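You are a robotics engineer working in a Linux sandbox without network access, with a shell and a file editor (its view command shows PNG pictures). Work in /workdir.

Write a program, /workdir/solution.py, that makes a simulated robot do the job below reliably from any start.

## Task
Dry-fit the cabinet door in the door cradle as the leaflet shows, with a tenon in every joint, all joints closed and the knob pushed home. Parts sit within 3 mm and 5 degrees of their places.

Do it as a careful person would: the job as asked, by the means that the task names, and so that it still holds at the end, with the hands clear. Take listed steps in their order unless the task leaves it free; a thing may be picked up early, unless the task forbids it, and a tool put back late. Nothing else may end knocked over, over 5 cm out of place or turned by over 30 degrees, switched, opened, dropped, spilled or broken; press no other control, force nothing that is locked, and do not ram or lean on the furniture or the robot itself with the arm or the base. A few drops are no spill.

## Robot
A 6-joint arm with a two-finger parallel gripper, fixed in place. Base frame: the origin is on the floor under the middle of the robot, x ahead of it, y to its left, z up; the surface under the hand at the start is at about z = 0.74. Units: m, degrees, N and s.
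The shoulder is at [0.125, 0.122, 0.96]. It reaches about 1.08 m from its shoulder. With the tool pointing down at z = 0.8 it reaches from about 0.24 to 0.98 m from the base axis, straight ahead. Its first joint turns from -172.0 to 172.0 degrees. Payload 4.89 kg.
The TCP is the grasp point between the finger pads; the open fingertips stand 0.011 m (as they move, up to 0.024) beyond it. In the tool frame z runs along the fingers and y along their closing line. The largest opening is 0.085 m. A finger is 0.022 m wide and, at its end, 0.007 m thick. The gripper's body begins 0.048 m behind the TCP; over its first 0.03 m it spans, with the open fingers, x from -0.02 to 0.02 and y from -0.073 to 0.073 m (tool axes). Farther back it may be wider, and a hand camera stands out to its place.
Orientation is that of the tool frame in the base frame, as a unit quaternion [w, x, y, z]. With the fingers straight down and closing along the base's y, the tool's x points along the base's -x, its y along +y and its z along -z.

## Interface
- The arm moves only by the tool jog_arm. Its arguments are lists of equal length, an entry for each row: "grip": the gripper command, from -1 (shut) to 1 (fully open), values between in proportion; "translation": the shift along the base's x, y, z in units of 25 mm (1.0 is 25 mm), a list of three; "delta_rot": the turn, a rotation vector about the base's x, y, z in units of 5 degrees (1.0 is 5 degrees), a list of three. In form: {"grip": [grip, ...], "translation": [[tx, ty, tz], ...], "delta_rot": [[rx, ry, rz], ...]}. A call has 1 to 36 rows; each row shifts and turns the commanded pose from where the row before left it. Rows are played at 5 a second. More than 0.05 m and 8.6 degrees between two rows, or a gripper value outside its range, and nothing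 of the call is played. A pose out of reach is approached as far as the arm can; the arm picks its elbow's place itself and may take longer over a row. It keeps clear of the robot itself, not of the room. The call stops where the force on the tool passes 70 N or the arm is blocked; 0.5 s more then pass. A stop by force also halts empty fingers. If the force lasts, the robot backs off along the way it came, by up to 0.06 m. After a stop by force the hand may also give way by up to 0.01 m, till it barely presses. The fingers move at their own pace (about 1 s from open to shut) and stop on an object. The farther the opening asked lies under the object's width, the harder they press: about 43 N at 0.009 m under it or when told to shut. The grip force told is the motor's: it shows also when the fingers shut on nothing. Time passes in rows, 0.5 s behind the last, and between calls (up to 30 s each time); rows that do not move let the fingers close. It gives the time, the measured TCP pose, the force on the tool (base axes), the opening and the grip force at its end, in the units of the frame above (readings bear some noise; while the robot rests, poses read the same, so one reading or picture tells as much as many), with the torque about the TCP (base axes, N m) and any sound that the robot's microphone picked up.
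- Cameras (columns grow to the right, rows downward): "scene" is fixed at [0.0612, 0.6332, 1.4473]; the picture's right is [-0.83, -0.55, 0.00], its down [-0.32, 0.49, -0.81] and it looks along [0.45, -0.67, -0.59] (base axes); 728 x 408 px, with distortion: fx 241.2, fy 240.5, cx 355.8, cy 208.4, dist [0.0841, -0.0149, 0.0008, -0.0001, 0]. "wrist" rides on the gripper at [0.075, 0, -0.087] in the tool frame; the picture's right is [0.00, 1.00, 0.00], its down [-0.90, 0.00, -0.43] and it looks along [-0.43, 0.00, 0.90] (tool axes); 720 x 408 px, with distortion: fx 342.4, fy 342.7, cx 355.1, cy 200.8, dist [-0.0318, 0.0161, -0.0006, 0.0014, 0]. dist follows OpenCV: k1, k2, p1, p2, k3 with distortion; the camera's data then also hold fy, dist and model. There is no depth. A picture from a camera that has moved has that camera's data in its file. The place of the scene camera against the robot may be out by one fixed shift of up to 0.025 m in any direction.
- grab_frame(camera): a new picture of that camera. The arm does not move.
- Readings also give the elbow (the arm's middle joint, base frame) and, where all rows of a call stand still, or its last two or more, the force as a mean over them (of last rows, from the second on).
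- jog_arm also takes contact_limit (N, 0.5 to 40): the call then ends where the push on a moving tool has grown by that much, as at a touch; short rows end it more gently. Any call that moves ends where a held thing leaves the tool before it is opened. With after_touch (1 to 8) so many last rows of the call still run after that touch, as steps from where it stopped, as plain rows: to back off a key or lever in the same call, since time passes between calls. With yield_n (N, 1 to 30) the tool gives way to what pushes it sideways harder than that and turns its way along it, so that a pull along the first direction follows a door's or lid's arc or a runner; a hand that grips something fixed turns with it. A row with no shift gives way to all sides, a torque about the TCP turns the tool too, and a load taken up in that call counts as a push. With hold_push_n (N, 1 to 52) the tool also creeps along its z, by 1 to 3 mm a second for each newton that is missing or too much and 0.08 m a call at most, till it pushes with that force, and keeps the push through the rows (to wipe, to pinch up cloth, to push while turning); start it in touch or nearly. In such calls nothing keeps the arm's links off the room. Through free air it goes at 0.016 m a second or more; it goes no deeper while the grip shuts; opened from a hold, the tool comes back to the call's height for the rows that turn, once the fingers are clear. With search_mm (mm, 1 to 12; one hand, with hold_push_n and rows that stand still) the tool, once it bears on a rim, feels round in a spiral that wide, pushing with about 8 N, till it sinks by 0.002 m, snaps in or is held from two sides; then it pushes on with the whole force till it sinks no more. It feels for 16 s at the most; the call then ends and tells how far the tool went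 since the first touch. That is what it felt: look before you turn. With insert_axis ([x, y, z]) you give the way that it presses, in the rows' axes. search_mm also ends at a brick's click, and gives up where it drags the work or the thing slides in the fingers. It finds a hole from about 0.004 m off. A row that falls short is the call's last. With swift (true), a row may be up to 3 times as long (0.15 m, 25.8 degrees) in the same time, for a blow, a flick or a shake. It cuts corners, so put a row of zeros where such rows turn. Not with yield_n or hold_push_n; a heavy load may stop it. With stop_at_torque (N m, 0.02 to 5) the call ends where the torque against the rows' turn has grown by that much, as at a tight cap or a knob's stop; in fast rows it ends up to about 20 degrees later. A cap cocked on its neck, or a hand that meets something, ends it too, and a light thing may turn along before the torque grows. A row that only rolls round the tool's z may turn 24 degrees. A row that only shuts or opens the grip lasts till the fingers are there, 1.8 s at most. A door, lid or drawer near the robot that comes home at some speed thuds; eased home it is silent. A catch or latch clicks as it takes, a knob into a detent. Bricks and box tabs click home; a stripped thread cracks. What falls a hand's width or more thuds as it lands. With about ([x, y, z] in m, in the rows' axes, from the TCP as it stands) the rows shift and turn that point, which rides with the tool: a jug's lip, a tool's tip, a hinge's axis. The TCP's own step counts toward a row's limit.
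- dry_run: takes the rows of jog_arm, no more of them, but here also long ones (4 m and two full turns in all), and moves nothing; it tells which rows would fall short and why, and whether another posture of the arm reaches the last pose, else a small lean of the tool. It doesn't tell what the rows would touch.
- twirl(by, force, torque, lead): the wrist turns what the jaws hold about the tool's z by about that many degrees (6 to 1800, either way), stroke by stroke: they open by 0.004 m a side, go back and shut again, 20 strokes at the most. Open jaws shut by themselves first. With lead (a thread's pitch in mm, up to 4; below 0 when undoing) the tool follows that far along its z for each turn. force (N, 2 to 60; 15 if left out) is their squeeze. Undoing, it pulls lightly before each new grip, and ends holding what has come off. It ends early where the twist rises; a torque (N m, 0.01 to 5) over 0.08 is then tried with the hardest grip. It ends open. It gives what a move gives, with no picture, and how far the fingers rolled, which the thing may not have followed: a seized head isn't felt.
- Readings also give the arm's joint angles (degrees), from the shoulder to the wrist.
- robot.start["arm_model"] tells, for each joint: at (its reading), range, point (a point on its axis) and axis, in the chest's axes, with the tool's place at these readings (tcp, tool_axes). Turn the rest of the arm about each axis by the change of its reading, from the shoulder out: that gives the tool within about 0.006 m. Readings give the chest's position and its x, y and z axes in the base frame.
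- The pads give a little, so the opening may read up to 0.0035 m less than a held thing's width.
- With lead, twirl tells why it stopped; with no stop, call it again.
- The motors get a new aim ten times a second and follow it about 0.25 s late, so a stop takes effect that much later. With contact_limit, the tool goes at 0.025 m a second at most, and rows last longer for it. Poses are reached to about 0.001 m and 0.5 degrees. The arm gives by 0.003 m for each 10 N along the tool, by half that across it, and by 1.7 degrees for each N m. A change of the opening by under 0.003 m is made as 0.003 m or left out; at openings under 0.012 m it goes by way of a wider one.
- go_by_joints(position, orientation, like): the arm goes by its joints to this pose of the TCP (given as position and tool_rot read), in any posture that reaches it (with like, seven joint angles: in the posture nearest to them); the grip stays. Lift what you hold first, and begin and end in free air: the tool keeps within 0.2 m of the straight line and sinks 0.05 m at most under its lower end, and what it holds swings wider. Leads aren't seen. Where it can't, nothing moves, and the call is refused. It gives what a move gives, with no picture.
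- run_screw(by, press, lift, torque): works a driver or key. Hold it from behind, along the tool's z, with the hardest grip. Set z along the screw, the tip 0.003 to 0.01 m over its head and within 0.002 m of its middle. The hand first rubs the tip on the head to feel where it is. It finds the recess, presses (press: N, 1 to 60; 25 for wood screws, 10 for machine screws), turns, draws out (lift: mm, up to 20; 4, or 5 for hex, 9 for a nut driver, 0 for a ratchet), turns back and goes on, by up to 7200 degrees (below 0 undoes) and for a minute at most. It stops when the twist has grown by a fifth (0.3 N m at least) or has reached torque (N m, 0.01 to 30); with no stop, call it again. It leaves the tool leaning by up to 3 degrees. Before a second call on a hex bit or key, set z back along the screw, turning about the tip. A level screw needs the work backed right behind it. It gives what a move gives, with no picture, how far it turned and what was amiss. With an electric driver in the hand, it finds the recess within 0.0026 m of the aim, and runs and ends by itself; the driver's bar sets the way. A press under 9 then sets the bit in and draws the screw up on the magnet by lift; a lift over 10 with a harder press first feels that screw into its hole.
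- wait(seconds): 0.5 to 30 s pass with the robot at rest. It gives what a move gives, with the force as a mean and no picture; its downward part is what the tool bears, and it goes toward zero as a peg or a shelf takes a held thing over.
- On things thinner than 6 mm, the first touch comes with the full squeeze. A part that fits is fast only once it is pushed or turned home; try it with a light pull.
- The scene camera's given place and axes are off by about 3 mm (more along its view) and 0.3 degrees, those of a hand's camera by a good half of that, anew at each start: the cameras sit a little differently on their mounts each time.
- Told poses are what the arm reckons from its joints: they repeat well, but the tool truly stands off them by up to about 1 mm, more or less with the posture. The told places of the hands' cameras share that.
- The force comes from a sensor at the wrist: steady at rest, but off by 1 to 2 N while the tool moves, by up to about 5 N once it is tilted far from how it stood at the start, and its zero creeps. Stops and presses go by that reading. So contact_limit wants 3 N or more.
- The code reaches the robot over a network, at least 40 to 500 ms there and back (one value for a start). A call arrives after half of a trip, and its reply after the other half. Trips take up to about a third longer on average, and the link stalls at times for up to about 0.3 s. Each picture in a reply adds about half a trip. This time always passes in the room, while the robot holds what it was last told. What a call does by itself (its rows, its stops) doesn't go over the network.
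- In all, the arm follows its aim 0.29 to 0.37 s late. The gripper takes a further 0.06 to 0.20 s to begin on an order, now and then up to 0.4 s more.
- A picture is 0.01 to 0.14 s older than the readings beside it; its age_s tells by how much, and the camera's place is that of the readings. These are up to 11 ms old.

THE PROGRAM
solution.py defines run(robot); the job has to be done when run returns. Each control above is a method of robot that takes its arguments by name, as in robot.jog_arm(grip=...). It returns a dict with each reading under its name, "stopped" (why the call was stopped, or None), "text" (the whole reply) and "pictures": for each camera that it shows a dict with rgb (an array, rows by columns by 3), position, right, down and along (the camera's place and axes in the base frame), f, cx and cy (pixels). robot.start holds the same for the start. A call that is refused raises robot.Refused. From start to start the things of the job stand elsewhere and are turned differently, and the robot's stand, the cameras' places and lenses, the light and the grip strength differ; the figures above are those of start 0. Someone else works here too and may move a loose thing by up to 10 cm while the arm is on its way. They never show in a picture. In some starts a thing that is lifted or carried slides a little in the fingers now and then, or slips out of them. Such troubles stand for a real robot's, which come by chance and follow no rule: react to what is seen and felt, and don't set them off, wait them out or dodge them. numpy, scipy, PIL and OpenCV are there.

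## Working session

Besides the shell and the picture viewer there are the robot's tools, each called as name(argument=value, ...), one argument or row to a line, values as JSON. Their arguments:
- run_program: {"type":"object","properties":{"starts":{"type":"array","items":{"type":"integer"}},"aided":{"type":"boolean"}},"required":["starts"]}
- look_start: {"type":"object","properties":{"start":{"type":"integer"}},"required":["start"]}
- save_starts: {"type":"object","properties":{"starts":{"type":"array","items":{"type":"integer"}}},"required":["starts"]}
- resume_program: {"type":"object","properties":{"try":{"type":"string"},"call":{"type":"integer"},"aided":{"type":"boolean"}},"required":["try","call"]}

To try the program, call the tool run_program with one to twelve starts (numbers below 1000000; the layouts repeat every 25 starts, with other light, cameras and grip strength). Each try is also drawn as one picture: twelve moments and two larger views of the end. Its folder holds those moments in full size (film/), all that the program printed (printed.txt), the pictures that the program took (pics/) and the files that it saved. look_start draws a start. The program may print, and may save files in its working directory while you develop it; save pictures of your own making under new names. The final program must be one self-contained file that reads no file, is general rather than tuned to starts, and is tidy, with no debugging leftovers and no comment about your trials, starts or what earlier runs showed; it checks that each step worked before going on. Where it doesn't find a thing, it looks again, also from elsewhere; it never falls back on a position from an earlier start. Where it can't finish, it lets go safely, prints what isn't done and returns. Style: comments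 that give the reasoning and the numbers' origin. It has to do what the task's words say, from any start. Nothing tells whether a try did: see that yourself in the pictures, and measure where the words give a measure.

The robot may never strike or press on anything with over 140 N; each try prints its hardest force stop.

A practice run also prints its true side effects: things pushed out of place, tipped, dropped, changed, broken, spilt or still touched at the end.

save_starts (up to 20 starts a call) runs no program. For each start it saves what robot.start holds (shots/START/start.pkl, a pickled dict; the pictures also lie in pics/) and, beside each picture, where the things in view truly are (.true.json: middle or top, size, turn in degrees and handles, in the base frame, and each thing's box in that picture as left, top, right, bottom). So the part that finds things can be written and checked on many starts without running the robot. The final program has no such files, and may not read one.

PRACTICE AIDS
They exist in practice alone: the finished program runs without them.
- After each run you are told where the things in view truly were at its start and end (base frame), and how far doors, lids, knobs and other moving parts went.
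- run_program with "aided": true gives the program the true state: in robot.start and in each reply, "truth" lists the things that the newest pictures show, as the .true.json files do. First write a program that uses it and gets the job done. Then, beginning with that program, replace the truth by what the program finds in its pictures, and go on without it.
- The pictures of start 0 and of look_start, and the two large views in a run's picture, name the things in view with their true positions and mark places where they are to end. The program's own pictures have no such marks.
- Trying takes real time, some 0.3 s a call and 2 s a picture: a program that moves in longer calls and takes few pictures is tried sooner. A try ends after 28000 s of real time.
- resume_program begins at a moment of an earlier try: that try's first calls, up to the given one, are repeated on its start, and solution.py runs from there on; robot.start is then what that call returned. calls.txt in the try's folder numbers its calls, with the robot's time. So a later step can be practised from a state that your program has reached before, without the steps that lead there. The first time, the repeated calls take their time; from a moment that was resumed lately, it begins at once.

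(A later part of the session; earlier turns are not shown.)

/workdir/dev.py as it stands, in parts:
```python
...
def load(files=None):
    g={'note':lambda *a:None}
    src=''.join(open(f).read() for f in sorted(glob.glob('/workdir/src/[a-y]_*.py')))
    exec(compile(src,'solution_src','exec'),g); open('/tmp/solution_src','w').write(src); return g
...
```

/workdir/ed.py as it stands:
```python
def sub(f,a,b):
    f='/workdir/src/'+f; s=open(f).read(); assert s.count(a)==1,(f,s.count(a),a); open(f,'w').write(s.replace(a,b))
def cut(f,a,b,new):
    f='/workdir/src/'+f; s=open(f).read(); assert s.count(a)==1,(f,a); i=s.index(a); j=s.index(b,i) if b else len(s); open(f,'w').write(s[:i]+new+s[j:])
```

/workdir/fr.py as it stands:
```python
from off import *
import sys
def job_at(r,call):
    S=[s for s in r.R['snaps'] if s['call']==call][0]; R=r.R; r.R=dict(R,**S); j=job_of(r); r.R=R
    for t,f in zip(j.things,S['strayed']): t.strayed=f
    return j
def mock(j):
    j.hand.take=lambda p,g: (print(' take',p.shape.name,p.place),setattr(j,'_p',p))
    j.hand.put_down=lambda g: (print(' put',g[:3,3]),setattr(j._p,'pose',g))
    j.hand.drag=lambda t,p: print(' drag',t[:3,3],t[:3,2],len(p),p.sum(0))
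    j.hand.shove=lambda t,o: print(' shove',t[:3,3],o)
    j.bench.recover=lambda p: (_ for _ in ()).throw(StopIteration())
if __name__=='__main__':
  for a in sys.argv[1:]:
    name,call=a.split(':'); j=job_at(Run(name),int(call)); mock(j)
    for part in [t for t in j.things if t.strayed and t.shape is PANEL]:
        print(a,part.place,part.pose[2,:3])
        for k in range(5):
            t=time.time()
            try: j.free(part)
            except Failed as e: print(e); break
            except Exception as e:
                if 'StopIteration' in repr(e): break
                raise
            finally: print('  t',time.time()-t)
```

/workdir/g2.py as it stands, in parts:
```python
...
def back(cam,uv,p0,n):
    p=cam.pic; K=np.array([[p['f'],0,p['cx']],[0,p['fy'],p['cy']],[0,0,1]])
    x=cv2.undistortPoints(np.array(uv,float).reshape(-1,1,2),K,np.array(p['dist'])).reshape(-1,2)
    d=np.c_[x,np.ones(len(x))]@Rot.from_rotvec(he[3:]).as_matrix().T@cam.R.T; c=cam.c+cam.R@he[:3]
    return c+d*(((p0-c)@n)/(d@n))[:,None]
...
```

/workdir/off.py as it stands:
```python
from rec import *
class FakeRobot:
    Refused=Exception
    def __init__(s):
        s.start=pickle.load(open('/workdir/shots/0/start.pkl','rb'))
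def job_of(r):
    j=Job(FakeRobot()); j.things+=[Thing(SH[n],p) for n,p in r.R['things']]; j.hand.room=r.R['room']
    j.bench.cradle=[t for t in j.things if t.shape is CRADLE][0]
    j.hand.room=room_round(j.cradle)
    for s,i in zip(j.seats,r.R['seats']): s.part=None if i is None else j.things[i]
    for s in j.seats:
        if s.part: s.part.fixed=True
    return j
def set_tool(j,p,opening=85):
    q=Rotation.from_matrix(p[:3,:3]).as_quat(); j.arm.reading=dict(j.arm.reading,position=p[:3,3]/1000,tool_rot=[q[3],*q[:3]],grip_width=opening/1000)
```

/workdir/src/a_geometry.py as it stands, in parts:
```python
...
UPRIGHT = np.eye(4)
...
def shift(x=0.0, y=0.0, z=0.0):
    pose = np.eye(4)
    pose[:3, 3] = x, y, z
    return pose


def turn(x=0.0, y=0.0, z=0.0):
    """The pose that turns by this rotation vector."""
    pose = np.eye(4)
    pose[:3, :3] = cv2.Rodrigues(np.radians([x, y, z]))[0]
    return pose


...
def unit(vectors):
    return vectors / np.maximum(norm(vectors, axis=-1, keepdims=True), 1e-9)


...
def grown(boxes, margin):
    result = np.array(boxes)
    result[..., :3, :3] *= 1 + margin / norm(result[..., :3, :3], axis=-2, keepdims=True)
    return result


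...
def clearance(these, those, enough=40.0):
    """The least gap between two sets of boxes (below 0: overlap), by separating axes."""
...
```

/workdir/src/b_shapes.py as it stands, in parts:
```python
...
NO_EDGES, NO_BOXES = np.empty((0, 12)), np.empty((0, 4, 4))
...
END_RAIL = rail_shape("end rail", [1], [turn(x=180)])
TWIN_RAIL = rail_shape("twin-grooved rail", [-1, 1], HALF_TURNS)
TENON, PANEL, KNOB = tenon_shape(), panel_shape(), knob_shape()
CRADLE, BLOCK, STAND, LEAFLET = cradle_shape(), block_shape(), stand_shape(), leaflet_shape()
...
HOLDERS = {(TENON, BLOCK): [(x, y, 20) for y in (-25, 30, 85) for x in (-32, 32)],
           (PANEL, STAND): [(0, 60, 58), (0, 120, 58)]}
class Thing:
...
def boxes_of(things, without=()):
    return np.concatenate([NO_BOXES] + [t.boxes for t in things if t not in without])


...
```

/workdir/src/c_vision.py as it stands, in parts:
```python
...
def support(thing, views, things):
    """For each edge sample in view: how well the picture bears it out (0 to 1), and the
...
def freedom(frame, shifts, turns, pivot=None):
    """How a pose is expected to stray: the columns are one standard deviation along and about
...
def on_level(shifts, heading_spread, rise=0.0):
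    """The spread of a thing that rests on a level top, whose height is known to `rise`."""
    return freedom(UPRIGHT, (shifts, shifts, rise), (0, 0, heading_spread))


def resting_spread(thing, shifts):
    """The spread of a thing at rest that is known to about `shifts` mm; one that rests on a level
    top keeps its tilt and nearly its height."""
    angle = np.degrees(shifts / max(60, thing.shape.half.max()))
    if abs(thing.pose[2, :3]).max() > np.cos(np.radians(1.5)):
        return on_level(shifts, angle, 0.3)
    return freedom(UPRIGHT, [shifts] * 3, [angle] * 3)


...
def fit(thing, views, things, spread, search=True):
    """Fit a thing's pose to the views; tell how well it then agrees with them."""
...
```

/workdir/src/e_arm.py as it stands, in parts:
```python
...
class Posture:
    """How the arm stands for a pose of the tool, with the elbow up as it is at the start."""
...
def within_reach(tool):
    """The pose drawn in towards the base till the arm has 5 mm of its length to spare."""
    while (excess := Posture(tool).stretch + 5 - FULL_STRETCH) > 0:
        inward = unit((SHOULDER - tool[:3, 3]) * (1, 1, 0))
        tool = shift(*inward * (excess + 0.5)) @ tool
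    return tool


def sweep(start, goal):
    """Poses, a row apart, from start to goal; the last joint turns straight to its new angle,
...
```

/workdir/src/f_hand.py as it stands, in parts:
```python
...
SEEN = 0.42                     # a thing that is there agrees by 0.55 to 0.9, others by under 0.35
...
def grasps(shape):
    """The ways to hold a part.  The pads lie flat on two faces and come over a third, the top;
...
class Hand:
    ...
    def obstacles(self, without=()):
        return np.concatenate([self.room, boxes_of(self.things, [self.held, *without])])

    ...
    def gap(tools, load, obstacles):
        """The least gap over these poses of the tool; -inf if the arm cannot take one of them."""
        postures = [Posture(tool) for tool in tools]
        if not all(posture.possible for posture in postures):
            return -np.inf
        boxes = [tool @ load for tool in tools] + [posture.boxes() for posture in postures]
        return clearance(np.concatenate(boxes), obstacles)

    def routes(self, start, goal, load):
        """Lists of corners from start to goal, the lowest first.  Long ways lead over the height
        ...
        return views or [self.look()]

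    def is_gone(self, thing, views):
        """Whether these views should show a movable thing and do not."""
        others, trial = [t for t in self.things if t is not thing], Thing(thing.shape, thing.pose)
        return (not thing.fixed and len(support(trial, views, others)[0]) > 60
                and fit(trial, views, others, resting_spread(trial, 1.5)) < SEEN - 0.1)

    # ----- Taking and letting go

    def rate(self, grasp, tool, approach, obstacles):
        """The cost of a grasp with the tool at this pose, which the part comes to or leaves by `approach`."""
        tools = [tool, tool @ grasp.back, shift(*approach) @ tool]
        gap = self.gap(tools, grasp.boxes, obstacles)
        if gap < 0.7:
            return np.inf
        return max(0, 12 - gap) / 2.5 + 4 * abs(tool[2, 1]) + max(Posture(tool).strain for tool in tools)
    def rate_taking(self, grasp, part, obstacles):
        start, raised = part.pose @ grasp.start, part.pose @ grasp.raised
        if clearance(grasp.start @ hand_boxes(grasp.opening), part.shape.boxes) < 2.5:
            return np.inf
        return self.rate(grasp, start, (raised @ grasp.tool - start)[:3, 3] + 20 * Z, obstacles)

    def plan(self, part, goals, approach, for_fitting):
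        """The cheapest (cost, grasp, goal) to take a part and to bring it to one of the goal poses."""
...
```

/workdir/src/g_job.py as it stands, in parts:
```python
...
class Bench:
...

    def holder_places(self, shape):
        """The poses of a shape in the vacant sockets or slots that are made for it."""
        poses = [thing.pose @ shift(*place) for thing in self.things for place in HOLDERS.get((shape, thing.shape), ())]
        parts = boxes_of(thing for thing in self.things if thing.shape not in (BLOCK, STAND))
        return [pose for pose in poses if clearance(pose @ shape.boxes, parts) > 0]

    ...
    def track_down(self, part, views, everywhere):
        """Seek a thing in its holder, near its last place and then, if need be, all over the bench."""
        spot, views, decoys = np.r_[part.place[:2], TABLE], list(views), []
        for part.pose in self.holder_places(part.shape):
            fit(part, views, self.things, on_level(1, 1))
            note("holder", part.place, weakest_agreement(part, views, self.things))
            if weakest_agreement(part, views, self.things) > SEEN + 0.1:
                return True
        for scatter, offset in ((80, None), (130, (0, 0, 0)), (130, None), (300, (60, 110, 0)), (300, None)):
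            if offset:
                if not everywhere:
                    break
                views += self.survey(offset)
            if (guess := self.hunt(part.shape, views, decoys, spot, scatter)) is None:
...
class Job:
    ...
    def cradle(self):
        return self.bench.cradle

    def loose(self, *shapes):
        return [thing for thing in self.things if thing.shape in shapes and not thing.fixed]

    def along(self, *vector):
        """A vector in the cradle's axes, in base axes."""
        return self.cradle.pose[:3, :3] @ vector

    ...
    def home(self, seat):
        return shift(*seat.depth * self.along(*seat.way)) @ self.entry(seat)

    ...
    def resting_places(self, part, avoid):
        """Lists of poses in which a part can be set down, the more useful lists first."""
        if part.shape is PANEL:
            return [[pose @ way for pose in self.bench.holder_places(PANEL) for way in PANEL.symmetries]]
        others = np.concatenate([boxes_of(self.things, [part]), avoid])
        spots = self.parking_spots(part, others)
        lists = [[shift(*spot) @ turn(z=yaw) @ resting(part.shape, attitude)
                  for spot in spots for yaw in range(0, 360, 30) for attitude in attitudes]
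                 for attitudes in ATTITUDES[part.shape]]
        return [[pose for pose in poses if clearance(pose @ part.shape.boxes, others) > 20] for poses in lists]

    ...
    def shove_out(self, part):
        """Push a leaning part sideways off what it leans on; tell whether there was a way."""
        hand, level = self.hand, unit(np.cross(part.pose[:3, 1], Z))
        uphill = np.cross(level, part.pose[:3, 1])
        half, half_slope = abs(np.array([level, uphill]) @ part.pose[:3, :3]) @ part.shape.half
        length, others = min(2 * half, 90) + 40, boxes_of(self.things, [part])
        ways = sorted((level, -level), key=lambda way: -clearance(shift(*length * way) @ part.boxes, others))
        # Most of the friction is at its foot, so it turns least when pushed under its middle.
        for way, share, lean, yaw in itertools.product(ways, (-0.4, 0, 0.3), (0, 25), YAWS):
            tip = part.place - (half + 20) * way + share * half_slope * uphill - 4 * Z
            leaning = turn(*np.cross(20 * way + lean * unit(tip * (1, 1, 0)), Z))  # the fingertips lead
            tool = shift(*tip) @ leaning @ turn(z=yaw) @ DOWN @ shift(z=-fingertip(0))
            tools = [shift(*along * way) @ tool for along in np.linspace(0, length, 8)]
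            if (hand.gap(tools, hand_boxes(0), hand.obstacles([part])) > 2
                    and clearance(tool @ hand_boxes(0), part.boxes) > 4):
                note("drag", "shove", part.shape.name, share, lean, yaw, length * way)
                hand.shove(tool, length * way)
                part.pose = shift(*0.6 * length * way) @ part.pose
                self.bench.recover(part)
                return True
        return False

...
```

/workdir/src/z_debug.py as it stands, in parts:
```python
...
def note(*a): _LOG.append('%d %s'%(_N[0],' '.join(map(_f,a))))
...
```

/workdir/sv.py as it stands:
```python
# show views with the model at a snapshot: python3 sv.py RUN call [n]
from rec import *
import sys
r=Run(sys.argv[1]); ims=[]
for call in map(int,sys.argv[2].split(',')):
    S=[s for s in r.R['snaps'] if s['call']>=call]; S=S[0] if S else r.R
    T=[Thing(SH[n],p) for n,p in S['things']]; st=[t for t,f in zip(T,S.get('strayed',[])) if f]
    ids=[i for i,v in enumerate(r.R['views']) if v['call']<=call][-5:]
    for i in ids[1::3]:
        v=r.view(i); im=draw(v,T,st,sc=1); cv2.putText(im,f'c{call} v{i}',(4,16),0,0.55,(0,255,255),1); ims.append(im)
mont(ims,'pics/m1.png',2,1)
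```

```bash
cd /workdir; grep -v "probe\|hunt\|make_out" runs/036_start27/log.txt | cut -c1-170 | head -70
```

```text
282 plan gym panel 0.00
282 drag shove panel -0.40 0 -30 [3.18 129.96 -0.00]
307 guess [802.09 276.41 751.77] [0.01 0.00 -1.00]
327 found stand [802.09 276.53 751.57] [0.00 -0.00 1.00] 0.79
327 holder [860.52 290.53 809.57] 0.17
327 holder [921.65 306.48 809.57] 0.44
327 guess [893.20 299.59 816.21] [0.00 0.57 0.82]
343 found panel [890.97 299.41 814.99] [-0.00 -0.56 0.83] 0.63
343 guess [927.99 293.17 821.85] [1.00 -0.10 0.01]
358 found panel [922.92 306.71 810.04] [-0.00 -0.08 1.00] 0.76
358 drag shove panel -0.40 0 0 [-31.28 126.18 -0.00]
383 guess [787.40 321.45 752.08] [0.01 -0.00 1.00]
403 found stand [787.95 321.69 751.72] [-0.00 -0.00 1.00] 0.79
403 holder [835.78 359.30 809.64] 0.12
403 holder [880.49 397.87 809.57] 0.36
403 guess [860.72 381.11 816.43] [-0.01 0.57 -0.82]
420 found panel [861.07 381.65 819.14] [0.01 0.57 0.82] 0.55
420 guess [715.46 596.43 747.52] [0.09 -1.00 -0.01]
440 found panel [699.05 577.90 778.35] [-0.84 -0.54 0.01] 0.08
440 drag shove panel -0.40 25 0 [-82.43 100.53 0.00]
465 holder [835.49 359.54 809.64] 0.11
465 holder [882.48 398.28 809.57] 0.17
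465 guess [854.24 390.09 814.23] [0.00 -0.53 0.85]
481 found panel [854.30 390.29 814.62] [0.01 -0.56 -0.83] 0.55
481 drag shove panel -0.40 25 0 [-87.50 96.15 -0.00]
505 guess [783.94 340.99 752.12] [-0.01 0.00 1.00]
525 found stand [784.13 340.95 751.46] [0.00 -0.00 1.00] 0.79
525 holder [822.68 388.61 809.46] 0.12
525 holder [862.42 432.35 809.46] 0.40
525 guess [844.02 412.71 817.49] [0.02 0.56 0.83]
542 found panel [844.98 413.54 819.15] [-0.01 0.57 -0.82] 0.57
542 guess [721.69 395.95 795.20] [-0.00 0.00 -1.00]
557 found end rail [721.69 396.08 795.02] [-0.00 0.00 1.00] 0.77
557 drag shove panel -0.40 25 0 [-99.51 83.66 0.00]
581 guess [779.92 364.75 752.28] [0.01 -0.00 1.00]
601 found stand [780.49 365.06 751.41] [0.00 0.00 1.00] 0.80
601 holder [811.01 417.31 809.41] 0.13
601 holder [843.28 472.21 809.41] 0.37
601 guess [825.46 444.91 814.86] [0.01 0.53 -0.85]
617 found panel [827.24 446.61 816.47] [-0.01 0.57 -0.82] 0.46
617 guess [708.39 405.01 794.91] [-0.01 -0.01 -1.00]
632 found end rail [708.46 405.14 794.83] [0.00 0.00 -1.00] 0.84
632 drag shove panel -0.40 25 0 [-112.36 65.39 0.00]
656 guess [733.66 388.29 752.10] [-0.02 -0.01 -1.00]
676 found stand [733.64 389.00 751.55] [0.00 -0.00 1.00] 0.79
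676 holder [738.01 448.01 809.55] 0.16
676 holder [741.52 512.63 809.55] 0.37
676 guess [740.82 514.76 824.65] [0.01 0.08 1.00]
692 found panel [738.57 484.41 819.50] [0.01 -0.55 -0.84] 0.52
692 guess [661.57 413.34 794.73] [0.00 -0.00 1.00]
707 found end rail [661.52 413.36 794.85] [-0.00 0.00 1.00] 0.82
721 grip 27.20 6.00 [-3.05 6.43 7.19]
723 lost panel [738.75 484.03 820.37]
740 holder [737.74 448.07 809.55] 0.16
740 holder [740.35 510.68 809.55] 0.39
740 guess [738.84 480.18 816.06] [-0.01 -0.54 0.84]
755 found panel [738.65 478.46 813.57] [-0.00 0.53 -0.85] 0.81
769 grip 26.90 6.00 [-6.53 10.29 15.10]
771 lost panel [738.81 478.18 813.48]
788 holder [736.15 448.38 809.55] 0.16
788 holder [740.07 508.97 809.55] 0.41
788 guess [738.70 478.04 816.90] [-0.00 0.51 0.86]
803 found panel [738.59 476.43 814.40] [-0.00 0.50 0.86] 0.80
815 grip 26.90 6.00 [-3.53 9.73 14.76]
817 lost panel [738.97 476.20 813.50]
834 holder [736.38 448.22 809.55] 0.14
834 holder [740.34 506.27 809.55] 0.61
848 grip 27.20 6.00 [0.36 -0.59 12.31]
850 lost panel [740.44 506.19 809.27]
867 holder [738.15 449.08 809.55] 0.14
```

View /workdir/runs/036_start27/film.png

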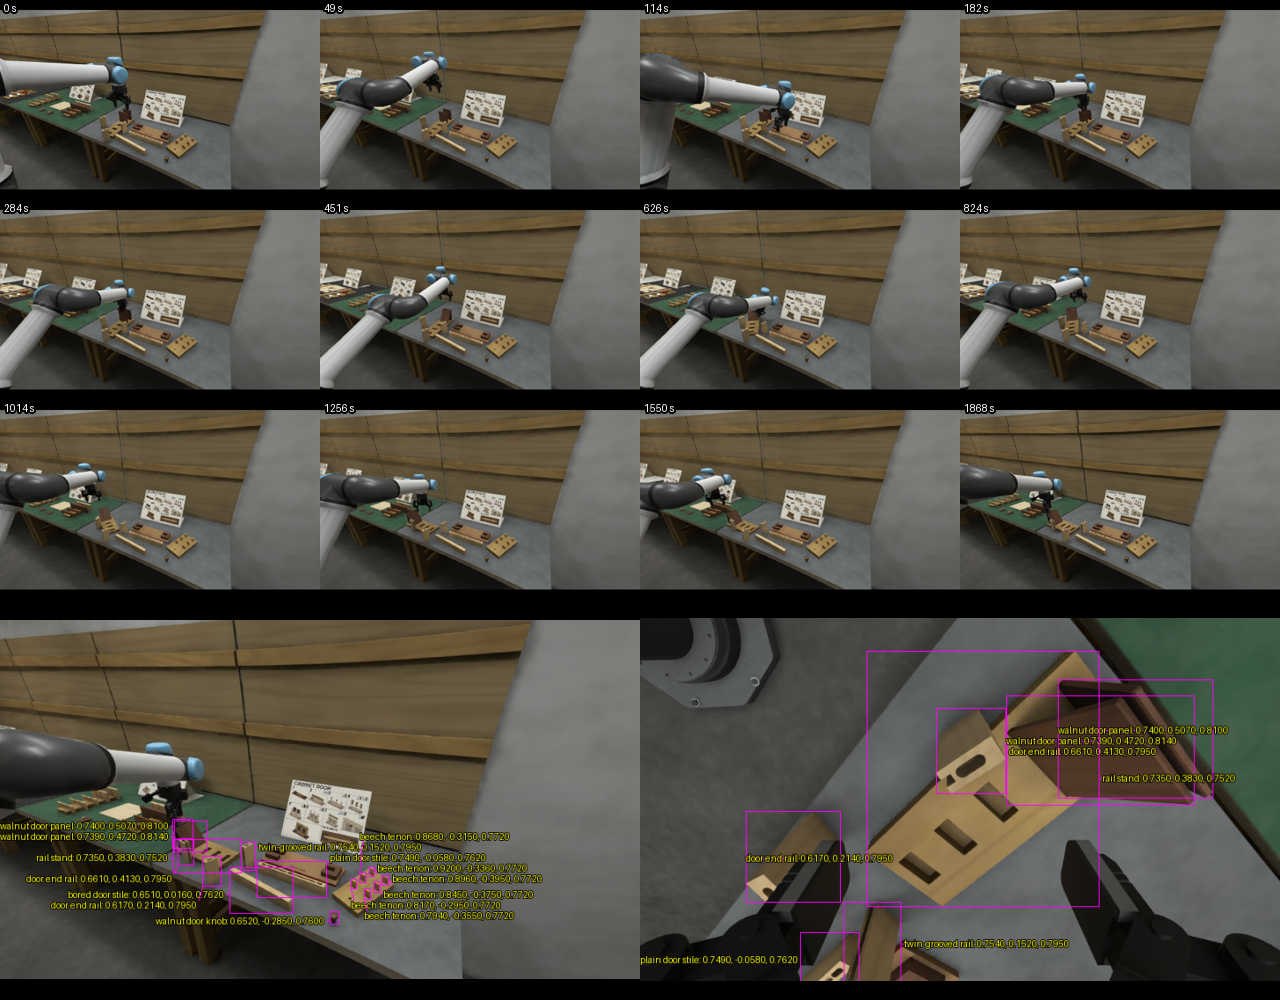

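```bash
cd /workdir; cat > /tmp/d.py <<'EOF'
import sys; sys.path.insert(0,'/workdir')
from fr import *
r=Run('035_start27'); j=job_at(r,280); hand=j.hand
part=[t for t in j.things if t.strayed and t.shape is PANEL][0]; other=[t for t in j.loose(PANEL) if t is not part][0]
part.pose=shift(891,251,815)@turn(y=33)@turn(z=90); other.pose=shift(924,251,810)@turn(y=5)@turn(z=90)
for name,without in (('all',[part]),('norails',[part]+j.loose(END_RAIL,TWIN_RAIL))):
  obs=hand.obstacles(without); res=[]
  for g in grasps(PANEL):
    if g.raised is not UPRIGHT: continue
    tool=part.pose@g.start; lean=np.degrees(np.arccos(-tool[2,2]))
    if lean>85: continue
    P=Posture(tool); c=clearance(np.concatenate([tool@g.boxes,tool@g.back@g.boxes]),obs)
    if c>0: res.append((round(c,1),round(lean),P.possible,round(P.stretch),round(P.pointing@P.across,2) if 0 else round(tool[:3,2]@P.across,2),round(P.roll),g.opening,g.tool[:3,3].round(),round(hand.rate_taking(g,part,obs),1)))
  print(name,len(res)); 
  for x in sorted(res,key=lambda x:(x[-1],x[1]))[:8]: print(x)
print(j.resting_places(part,NO_BOXES)); print(j.bench.holder_places(PANEL))
EOF
python3 /tmp/d.py
```

```text
all 46
(np.float64(0.0), 54, np.False_, 967, np.float64(-0.54), -70, np.float64(13.0), array([52.,  0.,  8.]), inf)
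(np.float64(0.0), 54, np.False_, 843, np.float64(0.66), -97, np.float64(13.0), array([-52.,   0.,   8.]), inf)
(np.float64(0.0), 54, np.False_, 967, np.float64(-0.54), 110, np.float64(13.0), array([52.,  0.,  8.]), inf)
(np.float64(0.0), 54, np.False_, 843, np.float64(0.66), 83, np.float64(13.0), array([-52.,   0.,   8.]), inf)
(np.float64(0.1), 59, np.False_, 969, np.float64(-0.62), -67, np.float64(26.0), array([53.,  0.,  7.]), inf)
(np.float64(4.2), 59, np.False_, 969, np.float64(-0.62), -67, np.float64(13.0), array([53.,  0.,  7.]), inf)
(np.float64(0.1), 59, np.False_, 831, np.float64(0.74), -100, np.float64(26.0), array([-53.,   0.,   7.]), inf)
(np.float64(4.2), 59, np.False_, 831, np.float64(0.74), -100, np.float64(13.0), array([-53.,   0.,   7.]), inf)
norails 46
(np.float64(0.0), 54, np.False_, 967, np.float64(-0.54), -70, np.float64(13.0), array([52.,  0.,  8.]), inf)
(np.float64(0.0), 54, np.False_, 843, np.float64(0.66), -97, np.float64(13.0), array([-52.,   0.,   8.]), inf)
(np.float64(0.0), 54, np.False_, 967, np.float64(-0.54), 110, np.float64(13.0), array([52.,  0.,  8.]), inf)
(np.float64(0.0), 54, np.False_, 843, np.float64(0.66), 83, np.float64(13.0), array([-52.,   0.,   8.]), inf)
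(np.float64(0.1), 59, np.False_, 969, np.float64(-0.62), -67, np.float64(26.0), array([53.,  0.,  7.]), inf)
(np.float64(4.2), 59, np.False_, 969, np.float64(-0.62), -67, np.float64(13.0), array([53.,  0.,  7.]), inf)
(np.float64(0.1), 59, np.False_, 831, np.float64(0.74), -100, np.float64(26.0), array([-53.,   0.,   7.]), inf)
(np.float64(4.2), 59, np.False_, 831, np.float64(0.74), -100, np.float64(13.0), array([-53.,   0.,   7.]), inf)
[[]]
[]
```

```bash
cd /workdir; cat > /tmp/e1.py <<'EOF'
import sys; sys.path.insert(0,'/workdir')
from ed import *
sub('c_vision.py','''    top keeps its tilt and nearly its height."""
    angle = np.degrees(shifts / max(60, thing.shape.half.max()))
''','''    top keeps its tilt and nearly its height, but a panel can lean by 5 degrees in its slot."""
    angle = np.degrees(shifts / max(60, thing.shape.half.max()))
    if thing.shape is PANEL and abs(thing.pose[2, 2]) > np.cos(np.radians(7)):
        return freedom(thing.pose, (shifts, shifts / 2, 0.3), (1.5 * shifts, 0, angle), -50 * Z)
''')
cut('f_hand.py','    def is_gone(self, thing, views):','    # ----- Taking and letting go','''    def is_gone(self, thing, views):
        """Whether these views should show a movable thing and do not.  One that has clearly
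        shifted, but only a little, is followed."""
        others, trial = [t for t in self.things if t is not thing], Thing(thing.shape, thing.pose)
        if thing.fixed or len(scores := support(trial, views, others)[0]) < 60:
            return False
        seen = fit(trial, views, others, resting_spread(trial, 1.5))
        if seen > max(SEEN, scores.mean() + 0.15):
            note("shifted", thing.shape.name, trial.place - thing.place, scores.mean(), seen)
            thing.pose = trial.pose
        return seen < SEEN - 0.1

''')
sub('g_job.py','''    def holder_places(self, shape):
        """The poses of a shape in the vacant sockets or slots that are made for it."""
        poses = [thing.pose @ shift(*place) for thing in self.things for place in HOLDERS.get((shape, thing.shape), ())]
        parts = boxes_of(thing for thing in self.things if thing.shape not in (BLOCK, STAND))
''','''    def holder_places(self, shape, without=()):
        """The poses of a shape in the vacant sockets or slots that are made for it."""
        poses = [thing.pose @ shift(*place) for thing in self.things for place in HOLDERS.get((shape, thing.shape), ())]
        parts = boxes_of((thing for thing in self.things if thing.shape not in (BLOCK, STAND)), without)
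''')
sub('g_job.py','self.bench.holder_places(PANEL) for way','self.bench.holder_places(PANEL, [part]) for way')
sub('g_job.py','''            fit(part, views, self.things, on_level(1, 1))
            note("holder"''','''            fit(part, views, self.things, resting_spread(part, 1.5))
            note("holder"''')
sub('g_job.py','''        hand, level = self.hand, unit(np.cross(part.pose[:3, 1], Z))
''','''        if clearance(grown(part.boxes, -2), boxes_of(self.loose(BLOCK, STAND))) < 0:
            return False  # it sticks in a slot or socket, and would take its holder along
        hand, level = self.hand, unit(np.cross(part.pose[:3, 1], Z))
''')
EOF
python3 /tmp/e1.py; cat gym.py > x.py; echo 'def experiment(robot): gym(robot,[TENON,END_RAIL,TENON,TWIN_RAIL,TENON])' >> x.py; ./build.sh x.py
```

```text
(no output)
```

run_program(
  starts=[26,28,30,33],
  aided=true,
)

```text
start 26: the program ran to its end; ended at 1058 s after 676 calls; force stops 0; side effects: none; picture: runs/037_start26/film.png
truly, at the start (base frame, m): plain door stile middle [0.738, -0.229, 0.762], turned -90.0 degrees; bored door stile middle [0.46, -0.276, 0.762], turned -102.0 degrees; door end rail middle [0.657, 0.015, 0.795], turned -173.0 degrees; beech tenon middle [0.654, -0.509, 0.772], turned -116.0 degrees; beech tenon middle [0.676, -0.59, 0.772], turned -116.0 degrees; twin-grooved rail middle [0.555, -0.143, 0.795], turned -124.0 degrees; beech tenon middle [0.626, -0.566, 0.772], turned -116.0 degrees; beech tenon middle [0.753, -0.557, 0.772], turned -116.0 degrees; door end rail middle [0.795, -0.172, 0.795], turned -115.0 degrees; beech tenon middle [0.704, -0.533, 0.772], turned -116.0 degrees; beech tenon middle [0.725, -0.614, 0.772],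 turned -116.0 degrees; walnut door panel middle [0.684, 0.128, 0.81], turned -84.0 degrees; walnut door panel middle [0.744, 0.134, 0.81], turned -84.0 degrees; walnut door knob middle [0.567, -0.312, 0.76], turned 148.0 degrees; rail stand middle [0.625, 0.121, 0.752], turned -84.0 degrees
truly, at the end (base frame, m): plain door stile middle [0.737, -0.229, 0.762], turned -89.0 degrees; bored door stile middle [0.46, -0.276, 0.762], turned -102.0 degrees; beech tenon middle [0.658, -0.263, 0.772], turned -101.0 degrees; beech tenon middle [0.676, -0.59, 0.772], turned -116.0 degrees; twin-grooved rail middle [0.556, -0.143, 0.795], turned -124.0 degrees; beech tenon middle [0.626, -0.566, 0.772], turned -116.0 degrees; beech tenon middle [0.46, -0.516, 0.76], turned -30.0 degrees; door end rail middle [0.548, 0.329, 0.795], turned 1.0 degrees; beech tenon middle [0.704, -0.533, 0.772], turned -116.0 degrees; beech tenon middle [0.725, -0.614, 0.772], turned -116.0 degrees; walnut door panel middle [0.684, 0.128, 0.81], turned -84.0 degrees; walnut door panel middle [0.744, 0.134, 0.81], turned -84.0 degrees; walnut door knob middle [0.567, -0.312, 0.76], turned 148.0 degrees; cabinet door leaflet middle [0.958, -0.246, 0.873], turned -89.0 degrees; tenon block middle [0.663, -0.548, 0.752], turned -116.0 degrees; rail stand middle [0.625, 0.121, 0.752], turned -84.0 degrees
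cpu 99 MB 335 seats 0

start 28: the program ran to its end; ended at 852 s after 540 calls; force stops 0; side effects: none; picture: runs/037_start28/film.png
truly, at the start (base frame, m): plain door stile middle [0.785, -0.103, 0.762], turned -86.0 degrees; bored door stile middle [0.642, -0.149, 0.762], turned -91.0 degrees; door end rail middle [0.765, 0.369, 0.795], turned -97.0 degrees; beech tenon middle [0.767, -0.369, 0.772], turned -75.0 degrees; beech tenon middle [0.837, -0.417, 0.772], turned -75.0 degrees; beech tenon middle [0.783, -0.431, 0.772], turned -75.0 degrees; beech tenon middle [0.873, -0.341, 0.772], turned -75.0 degrees; door end rail middle [0.679, 0.068, 0.795], turned -9.0 degrees; beech tenon middle [0.82, -0.355, 0.772], turned -75.0 degrees; beech tenon middle [0.89, -0.403, 0.772], turned -75.0 degrees; walnut door panel middle [0.869, 0.293, 0.81], turned -83.0 degrees; walnut door panel middle [0.929, 0.301, 0.81], turned -83.0 degrees; walnut door knob middle [0.723, -0.231, 0.76], turned 120.0 degrees
truly, at the end (base frame, m): plain door stile middle [0.785, -0.103, 0.762], turned -86.0 degrees; bored door stile middle [0.642, -0.149, 0.762], turned -91.0 degrees; door end rail middle [0.66, 0.477, 0.795], turned 0.0 degrees; beech tenon middle [0.767, -0.369, 0.772], turned -75.0 degrees; beech tenon middle [0.837, -0.417, 0.772], turned -75.0 degrees; twin-grooved rail middle [0.943, 0.313, 0.787], turned -14.0 degrees; beech tenon middle [0.783, -0.431, 0.772], turned -75.0 degrees; door end rail middle [0.679, 0.068, 0.795], turned -9.0 degrees; beech tenon middle [0.82, -0.355, 0.772], turned -75.0 degrees; beech tenon middle [0.89, -0.402, 0.772], turned -75.0 degrees; walnut door panel middle [0.869, 0.293,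 0.81], turned -83.0 degrees; walnut door panel middle [0.924, 0.3, 0.81], turned -83.0 degrees; walnut door knob middle [0.723, -0.231, 0.76], turned 120.0 degrees; rail stand middle [0.81, 0.286, 0.752], turned -83.0 degrees; cabinet door leaflet middle [1.133, 0.053, 0.873], turned -96.0 degrees
EXC free:1940 < gym:2297 < experiment:2310 < run:2274 Failed('the twin-grooved rail cannot be reached')
cpu 76 MB 335 seats 0

start 30: the program ran to its end; ended at 781 s after 458 calls; force stops 0; side effects: none; picture: runs/037_start30/film.png
truly, at the start (base frame, m): plain door stile middle [0.73, -0.156, 0.762], turned -84.0 degrees; bored door stile middle [0.653, -0.15, 0.762], turned -95.0 degrees; door end rail middle [0.655, 0.043, 0.795], turned 129.0 degrees; beech tenon middle [0.858, -0.342, 0.772], turned -83.0 degrees; beech tenon middle [0.921, -0.398, 0.772], turned -83.0 degrees; twin-grooved rail middle [0.947, 0.062, 0.795], turned -83.0 degrees; beech tenon middle [0.867, -0.405, 0.772], turned -83.0 degrees; beech tenon middle [0.968, -0.328, 0.772], turned -83.0 degrees; door end rail middle [0.761, 0.111, 0.795], turned 25.0 degrees; beech tenon middle [0.913, -0.335, 0.772], turned -83.0 degrees; beech tenon middle [0.976, -0.391, 0.772], turned -83.0 degrees; walnut door panel middle [0.895, 0.175, 0.81], turned -99.0 degrees; walnut door panel middle [0.954, 0.165, 0.81], turned -99.0 degrees; walnut door knob middle [0.662, -0.374, 0.76], turned 123.0 degrees
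truly, at the end (base frame, m): plain door stile middle [0.73, -0.156, 0.762], turned -84.0 degrees; bored door stile middle [0.653, -0.15, 0.762], turned -95.0 degrees; door end rail middle [0.66, -0.538, 0.795], turned 90.0 degrees; beech tenon middle [0.66, 0.397, 0.76], turned -91.0 degrees; twin-grooved rail middle [0.947, 0.062, 0.795], turned -83.0 degrees; door end rail middle [0.66, 0.309, 0.795], turned 90.0 degrees; walnut door panel middle [0.895, 0.175, 0.81], turned -99.0 degrees; walnut door panel middle [0.954, 0.165, 0.81], turned -99.0 degrees; rail stand middle [0.836, 0.184, 0.752], turned -99.0 degrees
EXC travel:1210 < _travel:2259 < take:1337 < gym:2298 < experiment:2310 < run:2274 Blocked('there is no clear way for the arm')
cpu 77 MB 327 seats 0

start 33: the program ran to its end; ended at 922 s after 639 calls; force stops 0; side effects: none; picture: runs/037_start33/film.png
truly, at the start (base frame, m): plain door stile middle [0.698, -0.006, 0.762], turned 101.0 degrees; bored door stile middle [0.605, -0.127, 0.762], turned -85.0 degrees; door end rail middle [0.641, 0.172, 0.795], turned -174.0 degrees; beech tenon middle [0.79, -0.305, 0.772], turned -104.0 degrees; beech tenon middle [0.829, -0.38, 0.772], turned -104.0 degrees; twin-grooved rail middle [0.602, 0.114, 0.795], turned -59.0 degrees; beech tenon middle [0.775, -0.367, 0.772], turned -104.0 degrees; beech tenon middle [0.897, -0.331, 0.772], turned -104.0 degrees; door end rail middle [0.937, 0.105, 0.795], turned 49.0 degrees; beech tenon middle [0.844, -0.318, 0.772], turned -104.0 degrees; beech tenon middle [0.882, -0.393, 0.772], turned -104.0 degrees; walnut door panel middle [0.848, 0.3, 0.81], turned -90.0 degrees; walnut door panel middle [0.908, 0.3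, 0.81], turned -90.0 degrees; walnut door knob middle [0.788, -0.513, 0.76], turned -23.0 degrees; rail stand middle [0.788, 0.3, 0.752], turned -90.0 degrees
truly, at the end (base frame, m): plain door stile middle [0.698, -0.006, 0.762], turned 101.0 degrees; bored door stile middle [0.605, -0.127, 0.762], turned -85.0 degrees; door end rail middle [0.812, 0.168, 0.763], turned -69.0 degrees; beech tenon middle [0.79, -0.305, 0.772], turned -104.0 degrees; beech tenon middle [0.829, -0.38, 0.772], turned -104.0 degrees; twin-grooved rail middle [0.604, 0.113, 0.795], turned -59.0 degrees; beech tenon middle [0.775, -0.367, 0.772], turned -104.0 degrees; beech tenon middle [0.897, -0.331, 0.772], turned -104.0 degrees; door end rail middle [0.937, 0.105, 0.795], turned 49.0 degrees; beech tenon middle [0.611, 0.477, 0.76], turned -91.0 degrees; beech tenon middle [0.882, -0.393, 0.772], turned -104.0 degrees; walnut door panel middle [0.848, 0.3, 0.81], turned -90.0 degrees; walnut door panel middle [0.908, 0.3, 0.81], turned -90.0 degrees; walnut door knob middle [0.788, -0.513, 0.76], turned -23.0 degrees; rail stand middle [0.788, 0.3, 0.752], turned -90.0 degrees; long divider middle [0.731, 0.86, 0.771], turned -90.0 degrees
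cpu 88 MB 334 seats 0
```

```bash
cd /workdir; python3 logs.py 037
```

```text
Traceback (most recent call last):
  File "/workdir/logs.py", line 15, in <module>
    if k=='plan': out.append('|'+''.join(x[0] for x in re.match(r'\d+ plan ([a-z ]+?) (inf|\d)',l).group(1).split())+('!' if 'inf' in w else ''))
                                                       ^^^^^^^^^^^^^^^^^^^^^^^^^^^^^^^^^^^^^^^^^^^^^^^^^
AttributeError: 'NoneType' object has no attribute 'group'
```

```bash
cd /workdir; sed -i "s/plan (\[a-z \]+?)/plan ([a-z -]+?)/" logs.py; python3 logs.py 037
```

```text
26 |gt <fell@119> <found 672,-650,744 up 0.0 1.0 -0.0 s0.56 @156> <park c15 up 0 0 1> SLIP@173 <fell@173> <found 534,-466,744 up 0.0 -1.0 -0.0 s0.60 @210> <park c15 up 0 0 -1> hh <failed READY 3@263> h|ger <fell@297> <found 803,-179,750 up -0.0 -1.0 0.0 s0.75 @333> <park c10 up 0 0 1> hh <failed READY 2@388> h|gt <fell@422> <found 655,-414,760 up -0.0 -0.0 -1.0 s0.72 @459> h <failed READY 1@481> h|gtr <fell@516> <found 556,-143,795 up 0.0 0.0 -1.0 s0.75 @548> h <failed READY 1@569> h|gt <fell@604> <found 657,-262,772 up 0.0 -0.0 1.0 s0.67 @641> h <failed READY 1@664> h
28 |gt <fell@118> <found 862,-343,768 up -0.0 -1.0 0.0 s0.64 @156> <park c21 up 0 0 1> hh <failed READY 2@211> h|ger <fell@246> <found 757,173,763 up -0.1 -1.0 0.2 s0.69 @283> <park c6 up 0 0 1> hh <failed READY 2@342> h|gt <fell@375> <found 646,-432,744 up -0.0 1.0 -0.0 s0.61 @413> <park c15 up 0 0 1> hh <failed READY 2@469> h|gtr <fell@506> <found 943,313,787 up -1.0 0.0 0.0 s0.71 @540> EXC free:1940 < gym:2297 < experiment:2310 < run:2274 Failed('the twin-grooved rail cannot be .. < gym:2297 < experiment:2310 < run:2274 Failed('the twin-grooved rail cannot be reached')
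30 |gt <fell@121> <found 858,-301,760 up 0.0 -0.0 1.0 s0.84 @159> h <failed READY 1@185> SLIP@187 <fell@187> <found 909,-60,756 up 0.0 -1.0 0.0 s0.75 @226> <park c16 up 0 0 1> hh <failed READY 3@279> h|ger <fell@312> <found 727,114,750 up 0.0 -1.0 -0.0 s0.89 @349> <park c0 up 0 0 1> H(-0,7,-1) <drag end rail 0 0 6 [-29.97 -40.02 0.00]@381> <found 697,75,750 up -0.0 -1.0 0.0 s0.82 @425> <park c10 up 0 0 1> H(-1,4,-4) EXC travel:1210 < _travel:2259 < take:1337 < gym:2298 < experiment:2310 < run:2274 Blocked('th..:1337 < gym:2298 < experiment:2310 < run:2274 Blocked('there is no clear way for the arm')
33 |gt <fell@123> <found 906,-168,744 up 0.0 1.0 -0.0 s0.55 @160> <park c15 up 0 0 -1> hh <failed READY 2@219> h|ger <fell@252> <found 811,168,763 up 1.0 -0.0 0.0 s0.74 @291> h <failed READY 1@314> h|gt <fell@351> <found 583,478,744 up 0.0 -1.0 0.0 s0.64 @389> <park c15 up 0 0 -1> hh <failed READY 2@448> h|gtr <fell@482> <found 604,113,795 up 0.0 0.0 1.0 s0.79 @514> h <failed READY 1@535> h|gt <fell@567> <found 611,477,760 up 0.0 0.0 1.0 s0.78 @604> h <failed READY 1@626> h
```

```bash
cd /workdir; tail -22 runs/037_start30/log.txt | cut -c1-200; python3 sv.py 037_start30 458; cp pics/m1.png pics/m2.png;  python3 sv.py 037_start28 540
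```

```text
376 probe [660.60 -537.30 837.30] [0.18 0.09 -0.24]
377 probe [660.60 -537.30 836.10] [0.23 0.14 -0.11]
378 probe [660.50 -537.20 835.40] [0.15 0.27 1.15]
379 probe [660.50 -537.20 835.40] [0.15 0.17 2.92]
381 drag end rail 0 0 6 [-29.97 -40.02 0.00]
405 hunt 1.69
405 guess [696.71 74.78 749.50] [-0.02 1.00 -0.01]
425 hunt 1.78
425 make_out [271.03 302.12 270.93 302.18 323.77 360.40 323.77 360.44]
425 found end rail [696.80 75.14 749.85] [-0.00 -1.00 0.00] 0.82
425 park end rail 9.78 [659.56 307.72 795.00] [0.00 0.00 1.00]
434 shifted tenon block [-1.13 1.29 -0.28] 0.78 0.94
434 shifted plain stile [-0.21 0.32 -0.55] 0.68 0.93
434 shifted bored stile [-0.73 0.82 -0.91] 0.30 0.90
441 grip 46.10 46.00 [0.00 0.50 0.47]
447 hold 0.23 0.90 [-0.96 0.13 4.37] [-0.19 -3.54 0.16]
450 probe [682.90 308.80 805.60] [0.26 0.13 0.00]
451 probe [683.00 308.90 804.50] [-0.08 0.08 -0.49]
452 probe [683.00 308.90 804.50] [-0.09 0.06 -0.59]
453 probe [683.10 308.90 804.00] [0.43 0.27 1.78]
458 shifted tenon [0.43 0.06 -0.00] 0.64 0.91
EXC travel:1210 < _travel:2259 < take:1337 < gym:2298 < experiment:2310 < run:2274 Blocked('there is no clear way for the arm')
```

View /workdir/pics/m1.png

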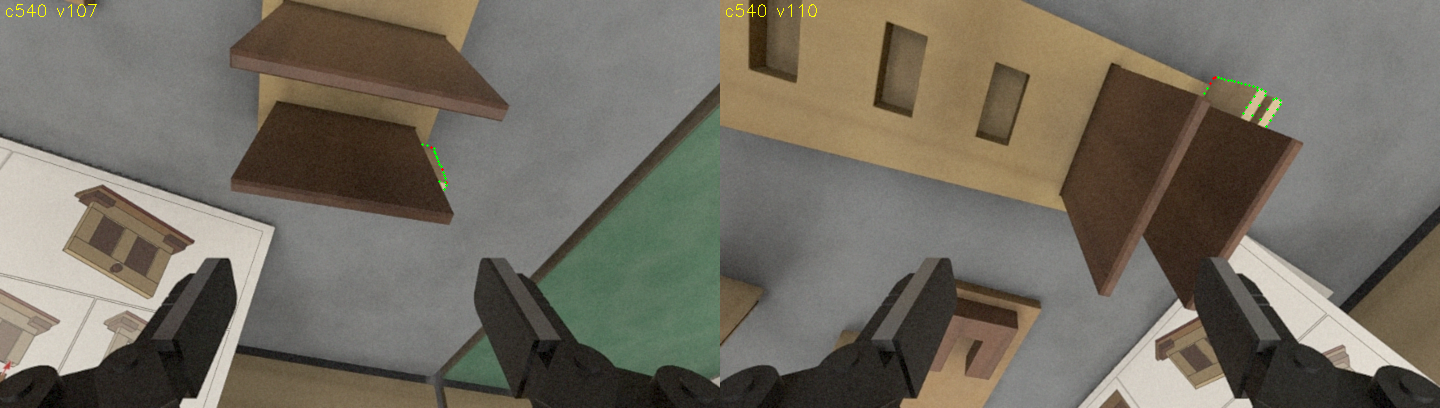

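```bash
cd /workdir; cat > /tmp/d.py <<'EOF'
import sys; sys.path.insert(0,'/workdir')
from fr import *
r=Run('037_start30'); print([s['call'] for s in r.R['snaps']]); j=job_at(r,r.R['snaps'][-1]['call']); hand=j.hand
shape=END_RAIL
for shape in (END_RAIL,):
    seat=[s for s in j.seats if s.shape is shape][0]; home=j.cradle.pose@seat.pose
    goals=[home@s for s in shape.symmetries]; way=-(seat.depth+20)*j.along(*seat.way)
    ps=[(not p.strayed,*hand.plan(p,goals,way,True),p) for p in j.loose(shape)]
    _,cost,grasp,goal,part=min(ps,key=lambda t:t[:2]); print(cost,ps and part.place,part.pose[2,:3])
for v in r.R['views'][-4:]: print(v['call'],v['tool'][:3,3],v['tool'][:3,2],Posture(v['tool']).roll,Posture(v['tool']).stretch)
e=r.rec[-1]; print([ (e['name'],e['by'],e['after'][:3,3]) for e in r.rec[-4:]])
start=r.R['views'][-1]['tool']; set_tool(j,start,grasp.opening); j.arm.asked=grasp.opening
g=within_reach(part.pose@grasp.start@grasp.back@shift(z=-10)); P=Posture(g); print(g[:3,3],g[:3,2],P.possible,P.roll,P.stretch,hand.gap([g],hand.load(),hand.obstacles()),hand.gap([start],hand.load(),hand.obstacles()))
for route in hand.routes(start,g,hand.load()):
    legs=[sweep(a,b) for a,b in zip([start,*route],route)]
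    print([[round(max(-99,hand.gap([t],hand.load(),hand.obstacles()))) for t in l] for l in legs])
EOF
python3 /tmp/d.py
```

```text
[102, 159, 226, 256, 292, 349, 381, 425, 455]
1.1669573228244552 [660.17 308.92 794.17] [ 0. -0.  1.]
434 [615.5  51.  901.4] [ 0.7  -0.09 -0.71] -1.1014085472909547 300.9691888807139
437 [665.4  79.  793.5] [ 0.7  -0.1  -0.71] 2.171379679995937 362.63966188433756
447 [679.6 307.  842.6] [-0.71 -0.   -0.71] 8.727549733663007 776.4491215330427
458 [700.9 308.1 819.4] [-0.75 -0.   -0.66] 7.689836538386467 807.1428217949934
[('end rail', 'trial', array([658.15, 307.15, 809.28])), ('end rail', 'take', array([660.09, 308.87, 794.02])), ('tenon', 'is_gone', array([659.86, 397.1 , 759.89])), ('end rail', 'is_gone', array([660.07, 308.87, 793.99]))]
[660.04 308.92 889.03] [ 0.  0. -1.] True -74.20928113354414 586.5860998776856 17.605516781964546 6.663447250623461
[[3, 8, 22, 40], [40, 40, 40, 40, 39, 40, 40, 40, 40, 40, 40, 40, 40, 40, 40, 40, 40, 40, 40], [18]]
[[3, 8, 22, 40], [40, 40, 40], [40, 40, 40, 40, 40, 40, 40, 40, 40, 40, 40, 40, 40, 40, 40, 40, 40, 40, 40], [40, 40, 40], [18]]
[[2, 9, 24, 40, 40], [40, 40, 40, 40, 40, 40, 40, 40, 40, 40, 40, 40, 40, 40, 40, 40, 40, 40, 40], [40, 18]]
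[[2, 9, 24, 40, 40], [40, 40, 40], [40, 40, 40, 40, 40, 40, 40, 40, 40, 40, 40, 40, 40, 40, 40, 40, 40, 40, 40], [40, 40, 40], [40, 18]]
[[2, 8, 27, 40, 40, 40], [40, 40, 40, 40, 40, 40, 40, 40, 40, 40, 40, 40, 40, 40, 40, 40, 40, 40, 40], [40, 40, 18]]
[[2, 8, 27, 40, 40, 40], [40, 40, 40], [40, 40, 40, 40, 40, 40, 40, 40, 40, 40, 40, 40, 40, 40, 40, 40, 40, 40, 40], [40, 40, 40], [40, 40, 18]]
[[1, 8, 28, 40, 40, 40, 40], [40, 40, 40, 40, 40, 40, 40, 40, 40, 40, 40, 40, 40, 40, 40, 40, 40, 40, 40], [40, 40, 40, 18]]
[[1, 8, 28, 40, 40, 40, 40], [40, 40, 40], [40, 40, 40, 40, 40, 40, 40, 40, 40, 40, 40, 40, 40, 40, 40, 40, 40, 40, 40], [40, 40, 40], [40, 40, 40, 18]]
[[0, 8, 29, 40, 40, 40, 40, 40], [40, 40, 40, 40, 40, 40, 40, 40, 40, 40, 40, 40, 40, 40, 40, 40, 40, 40, 40], [40, 40, 40, 40, 18]]
[[0, 8, 29, 40, 40, 40, 40, 40], [40, 40, 40], [40, 40, 40, 40, 40, 40, 40, 40, 40, 40, 40, 40, 40, 40, 40, 40, 40, 40, 40], [40, 40, 40], [40, 40, 40, 40, 18]]
[[0, 7, 30, 40, 40, 40, 40, 40, 40], [40, 40, 40, 40, 40, 40, 40, 40, 40, 40, 40, 40, 40, 40, 40, 40, 40, 40, 40], [40, 40, 40, 40, 40, 18]]
[[0, 7, 30, 40, 40, 40, 40, 40, 40], [40, 40, 40], [40, 40, 40, 40, 40, 40, 40, 40, 40, 40, 40, 40, 40, 40, 40, 40, 40, 40, 40], [40, 40, 40], [40, 40, 40, 40, 40, 18]]
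[[-1, 7, 31, 40, 40, 40, 40, 40, 40, 40], [40, 40, 40, 40, 40, 40, 40, 40, 40, 40, 40, 40, 40, 40, 40, 40, 40, 40, 40], [40, 40, 40, 40, 40, 40, 18]]
[[-1, 7, 31, 40, 40, 40, 40, 40, 40, 40], [40, 40, 40], [40, 40, 40, 40, 40, 40, 40, 40, 40, 40, 40, 40, 40, 40, 40, 40, 40, 40, 40], [40, 40, 40], [40, 40, 40, 40, 40, 40, 18]]
[[-1, 6, 31, 40, 40, 40, 40, 40, 40, 40, 40], [40, 40, 40, 40, 40, 40, 40, 40, 40, 40, 40, 40, 40, 40, 40, 40, 40, 40, 40], [40, 40, 40, 40, 40, 40, 40, 18]]
[[-1, 6, 31, 40, 40, 40, 40, 40, 40, 40, 40], [40, 40, 40], [40, 40, 40, 40, 40, 40, 40, 40, 40, 40, 40, 40, 40, 40, 40, 40, 40, 40, 40], [40, 40, 40], [40, 40, 40, 40, 40, 40, 40, 18]]
```

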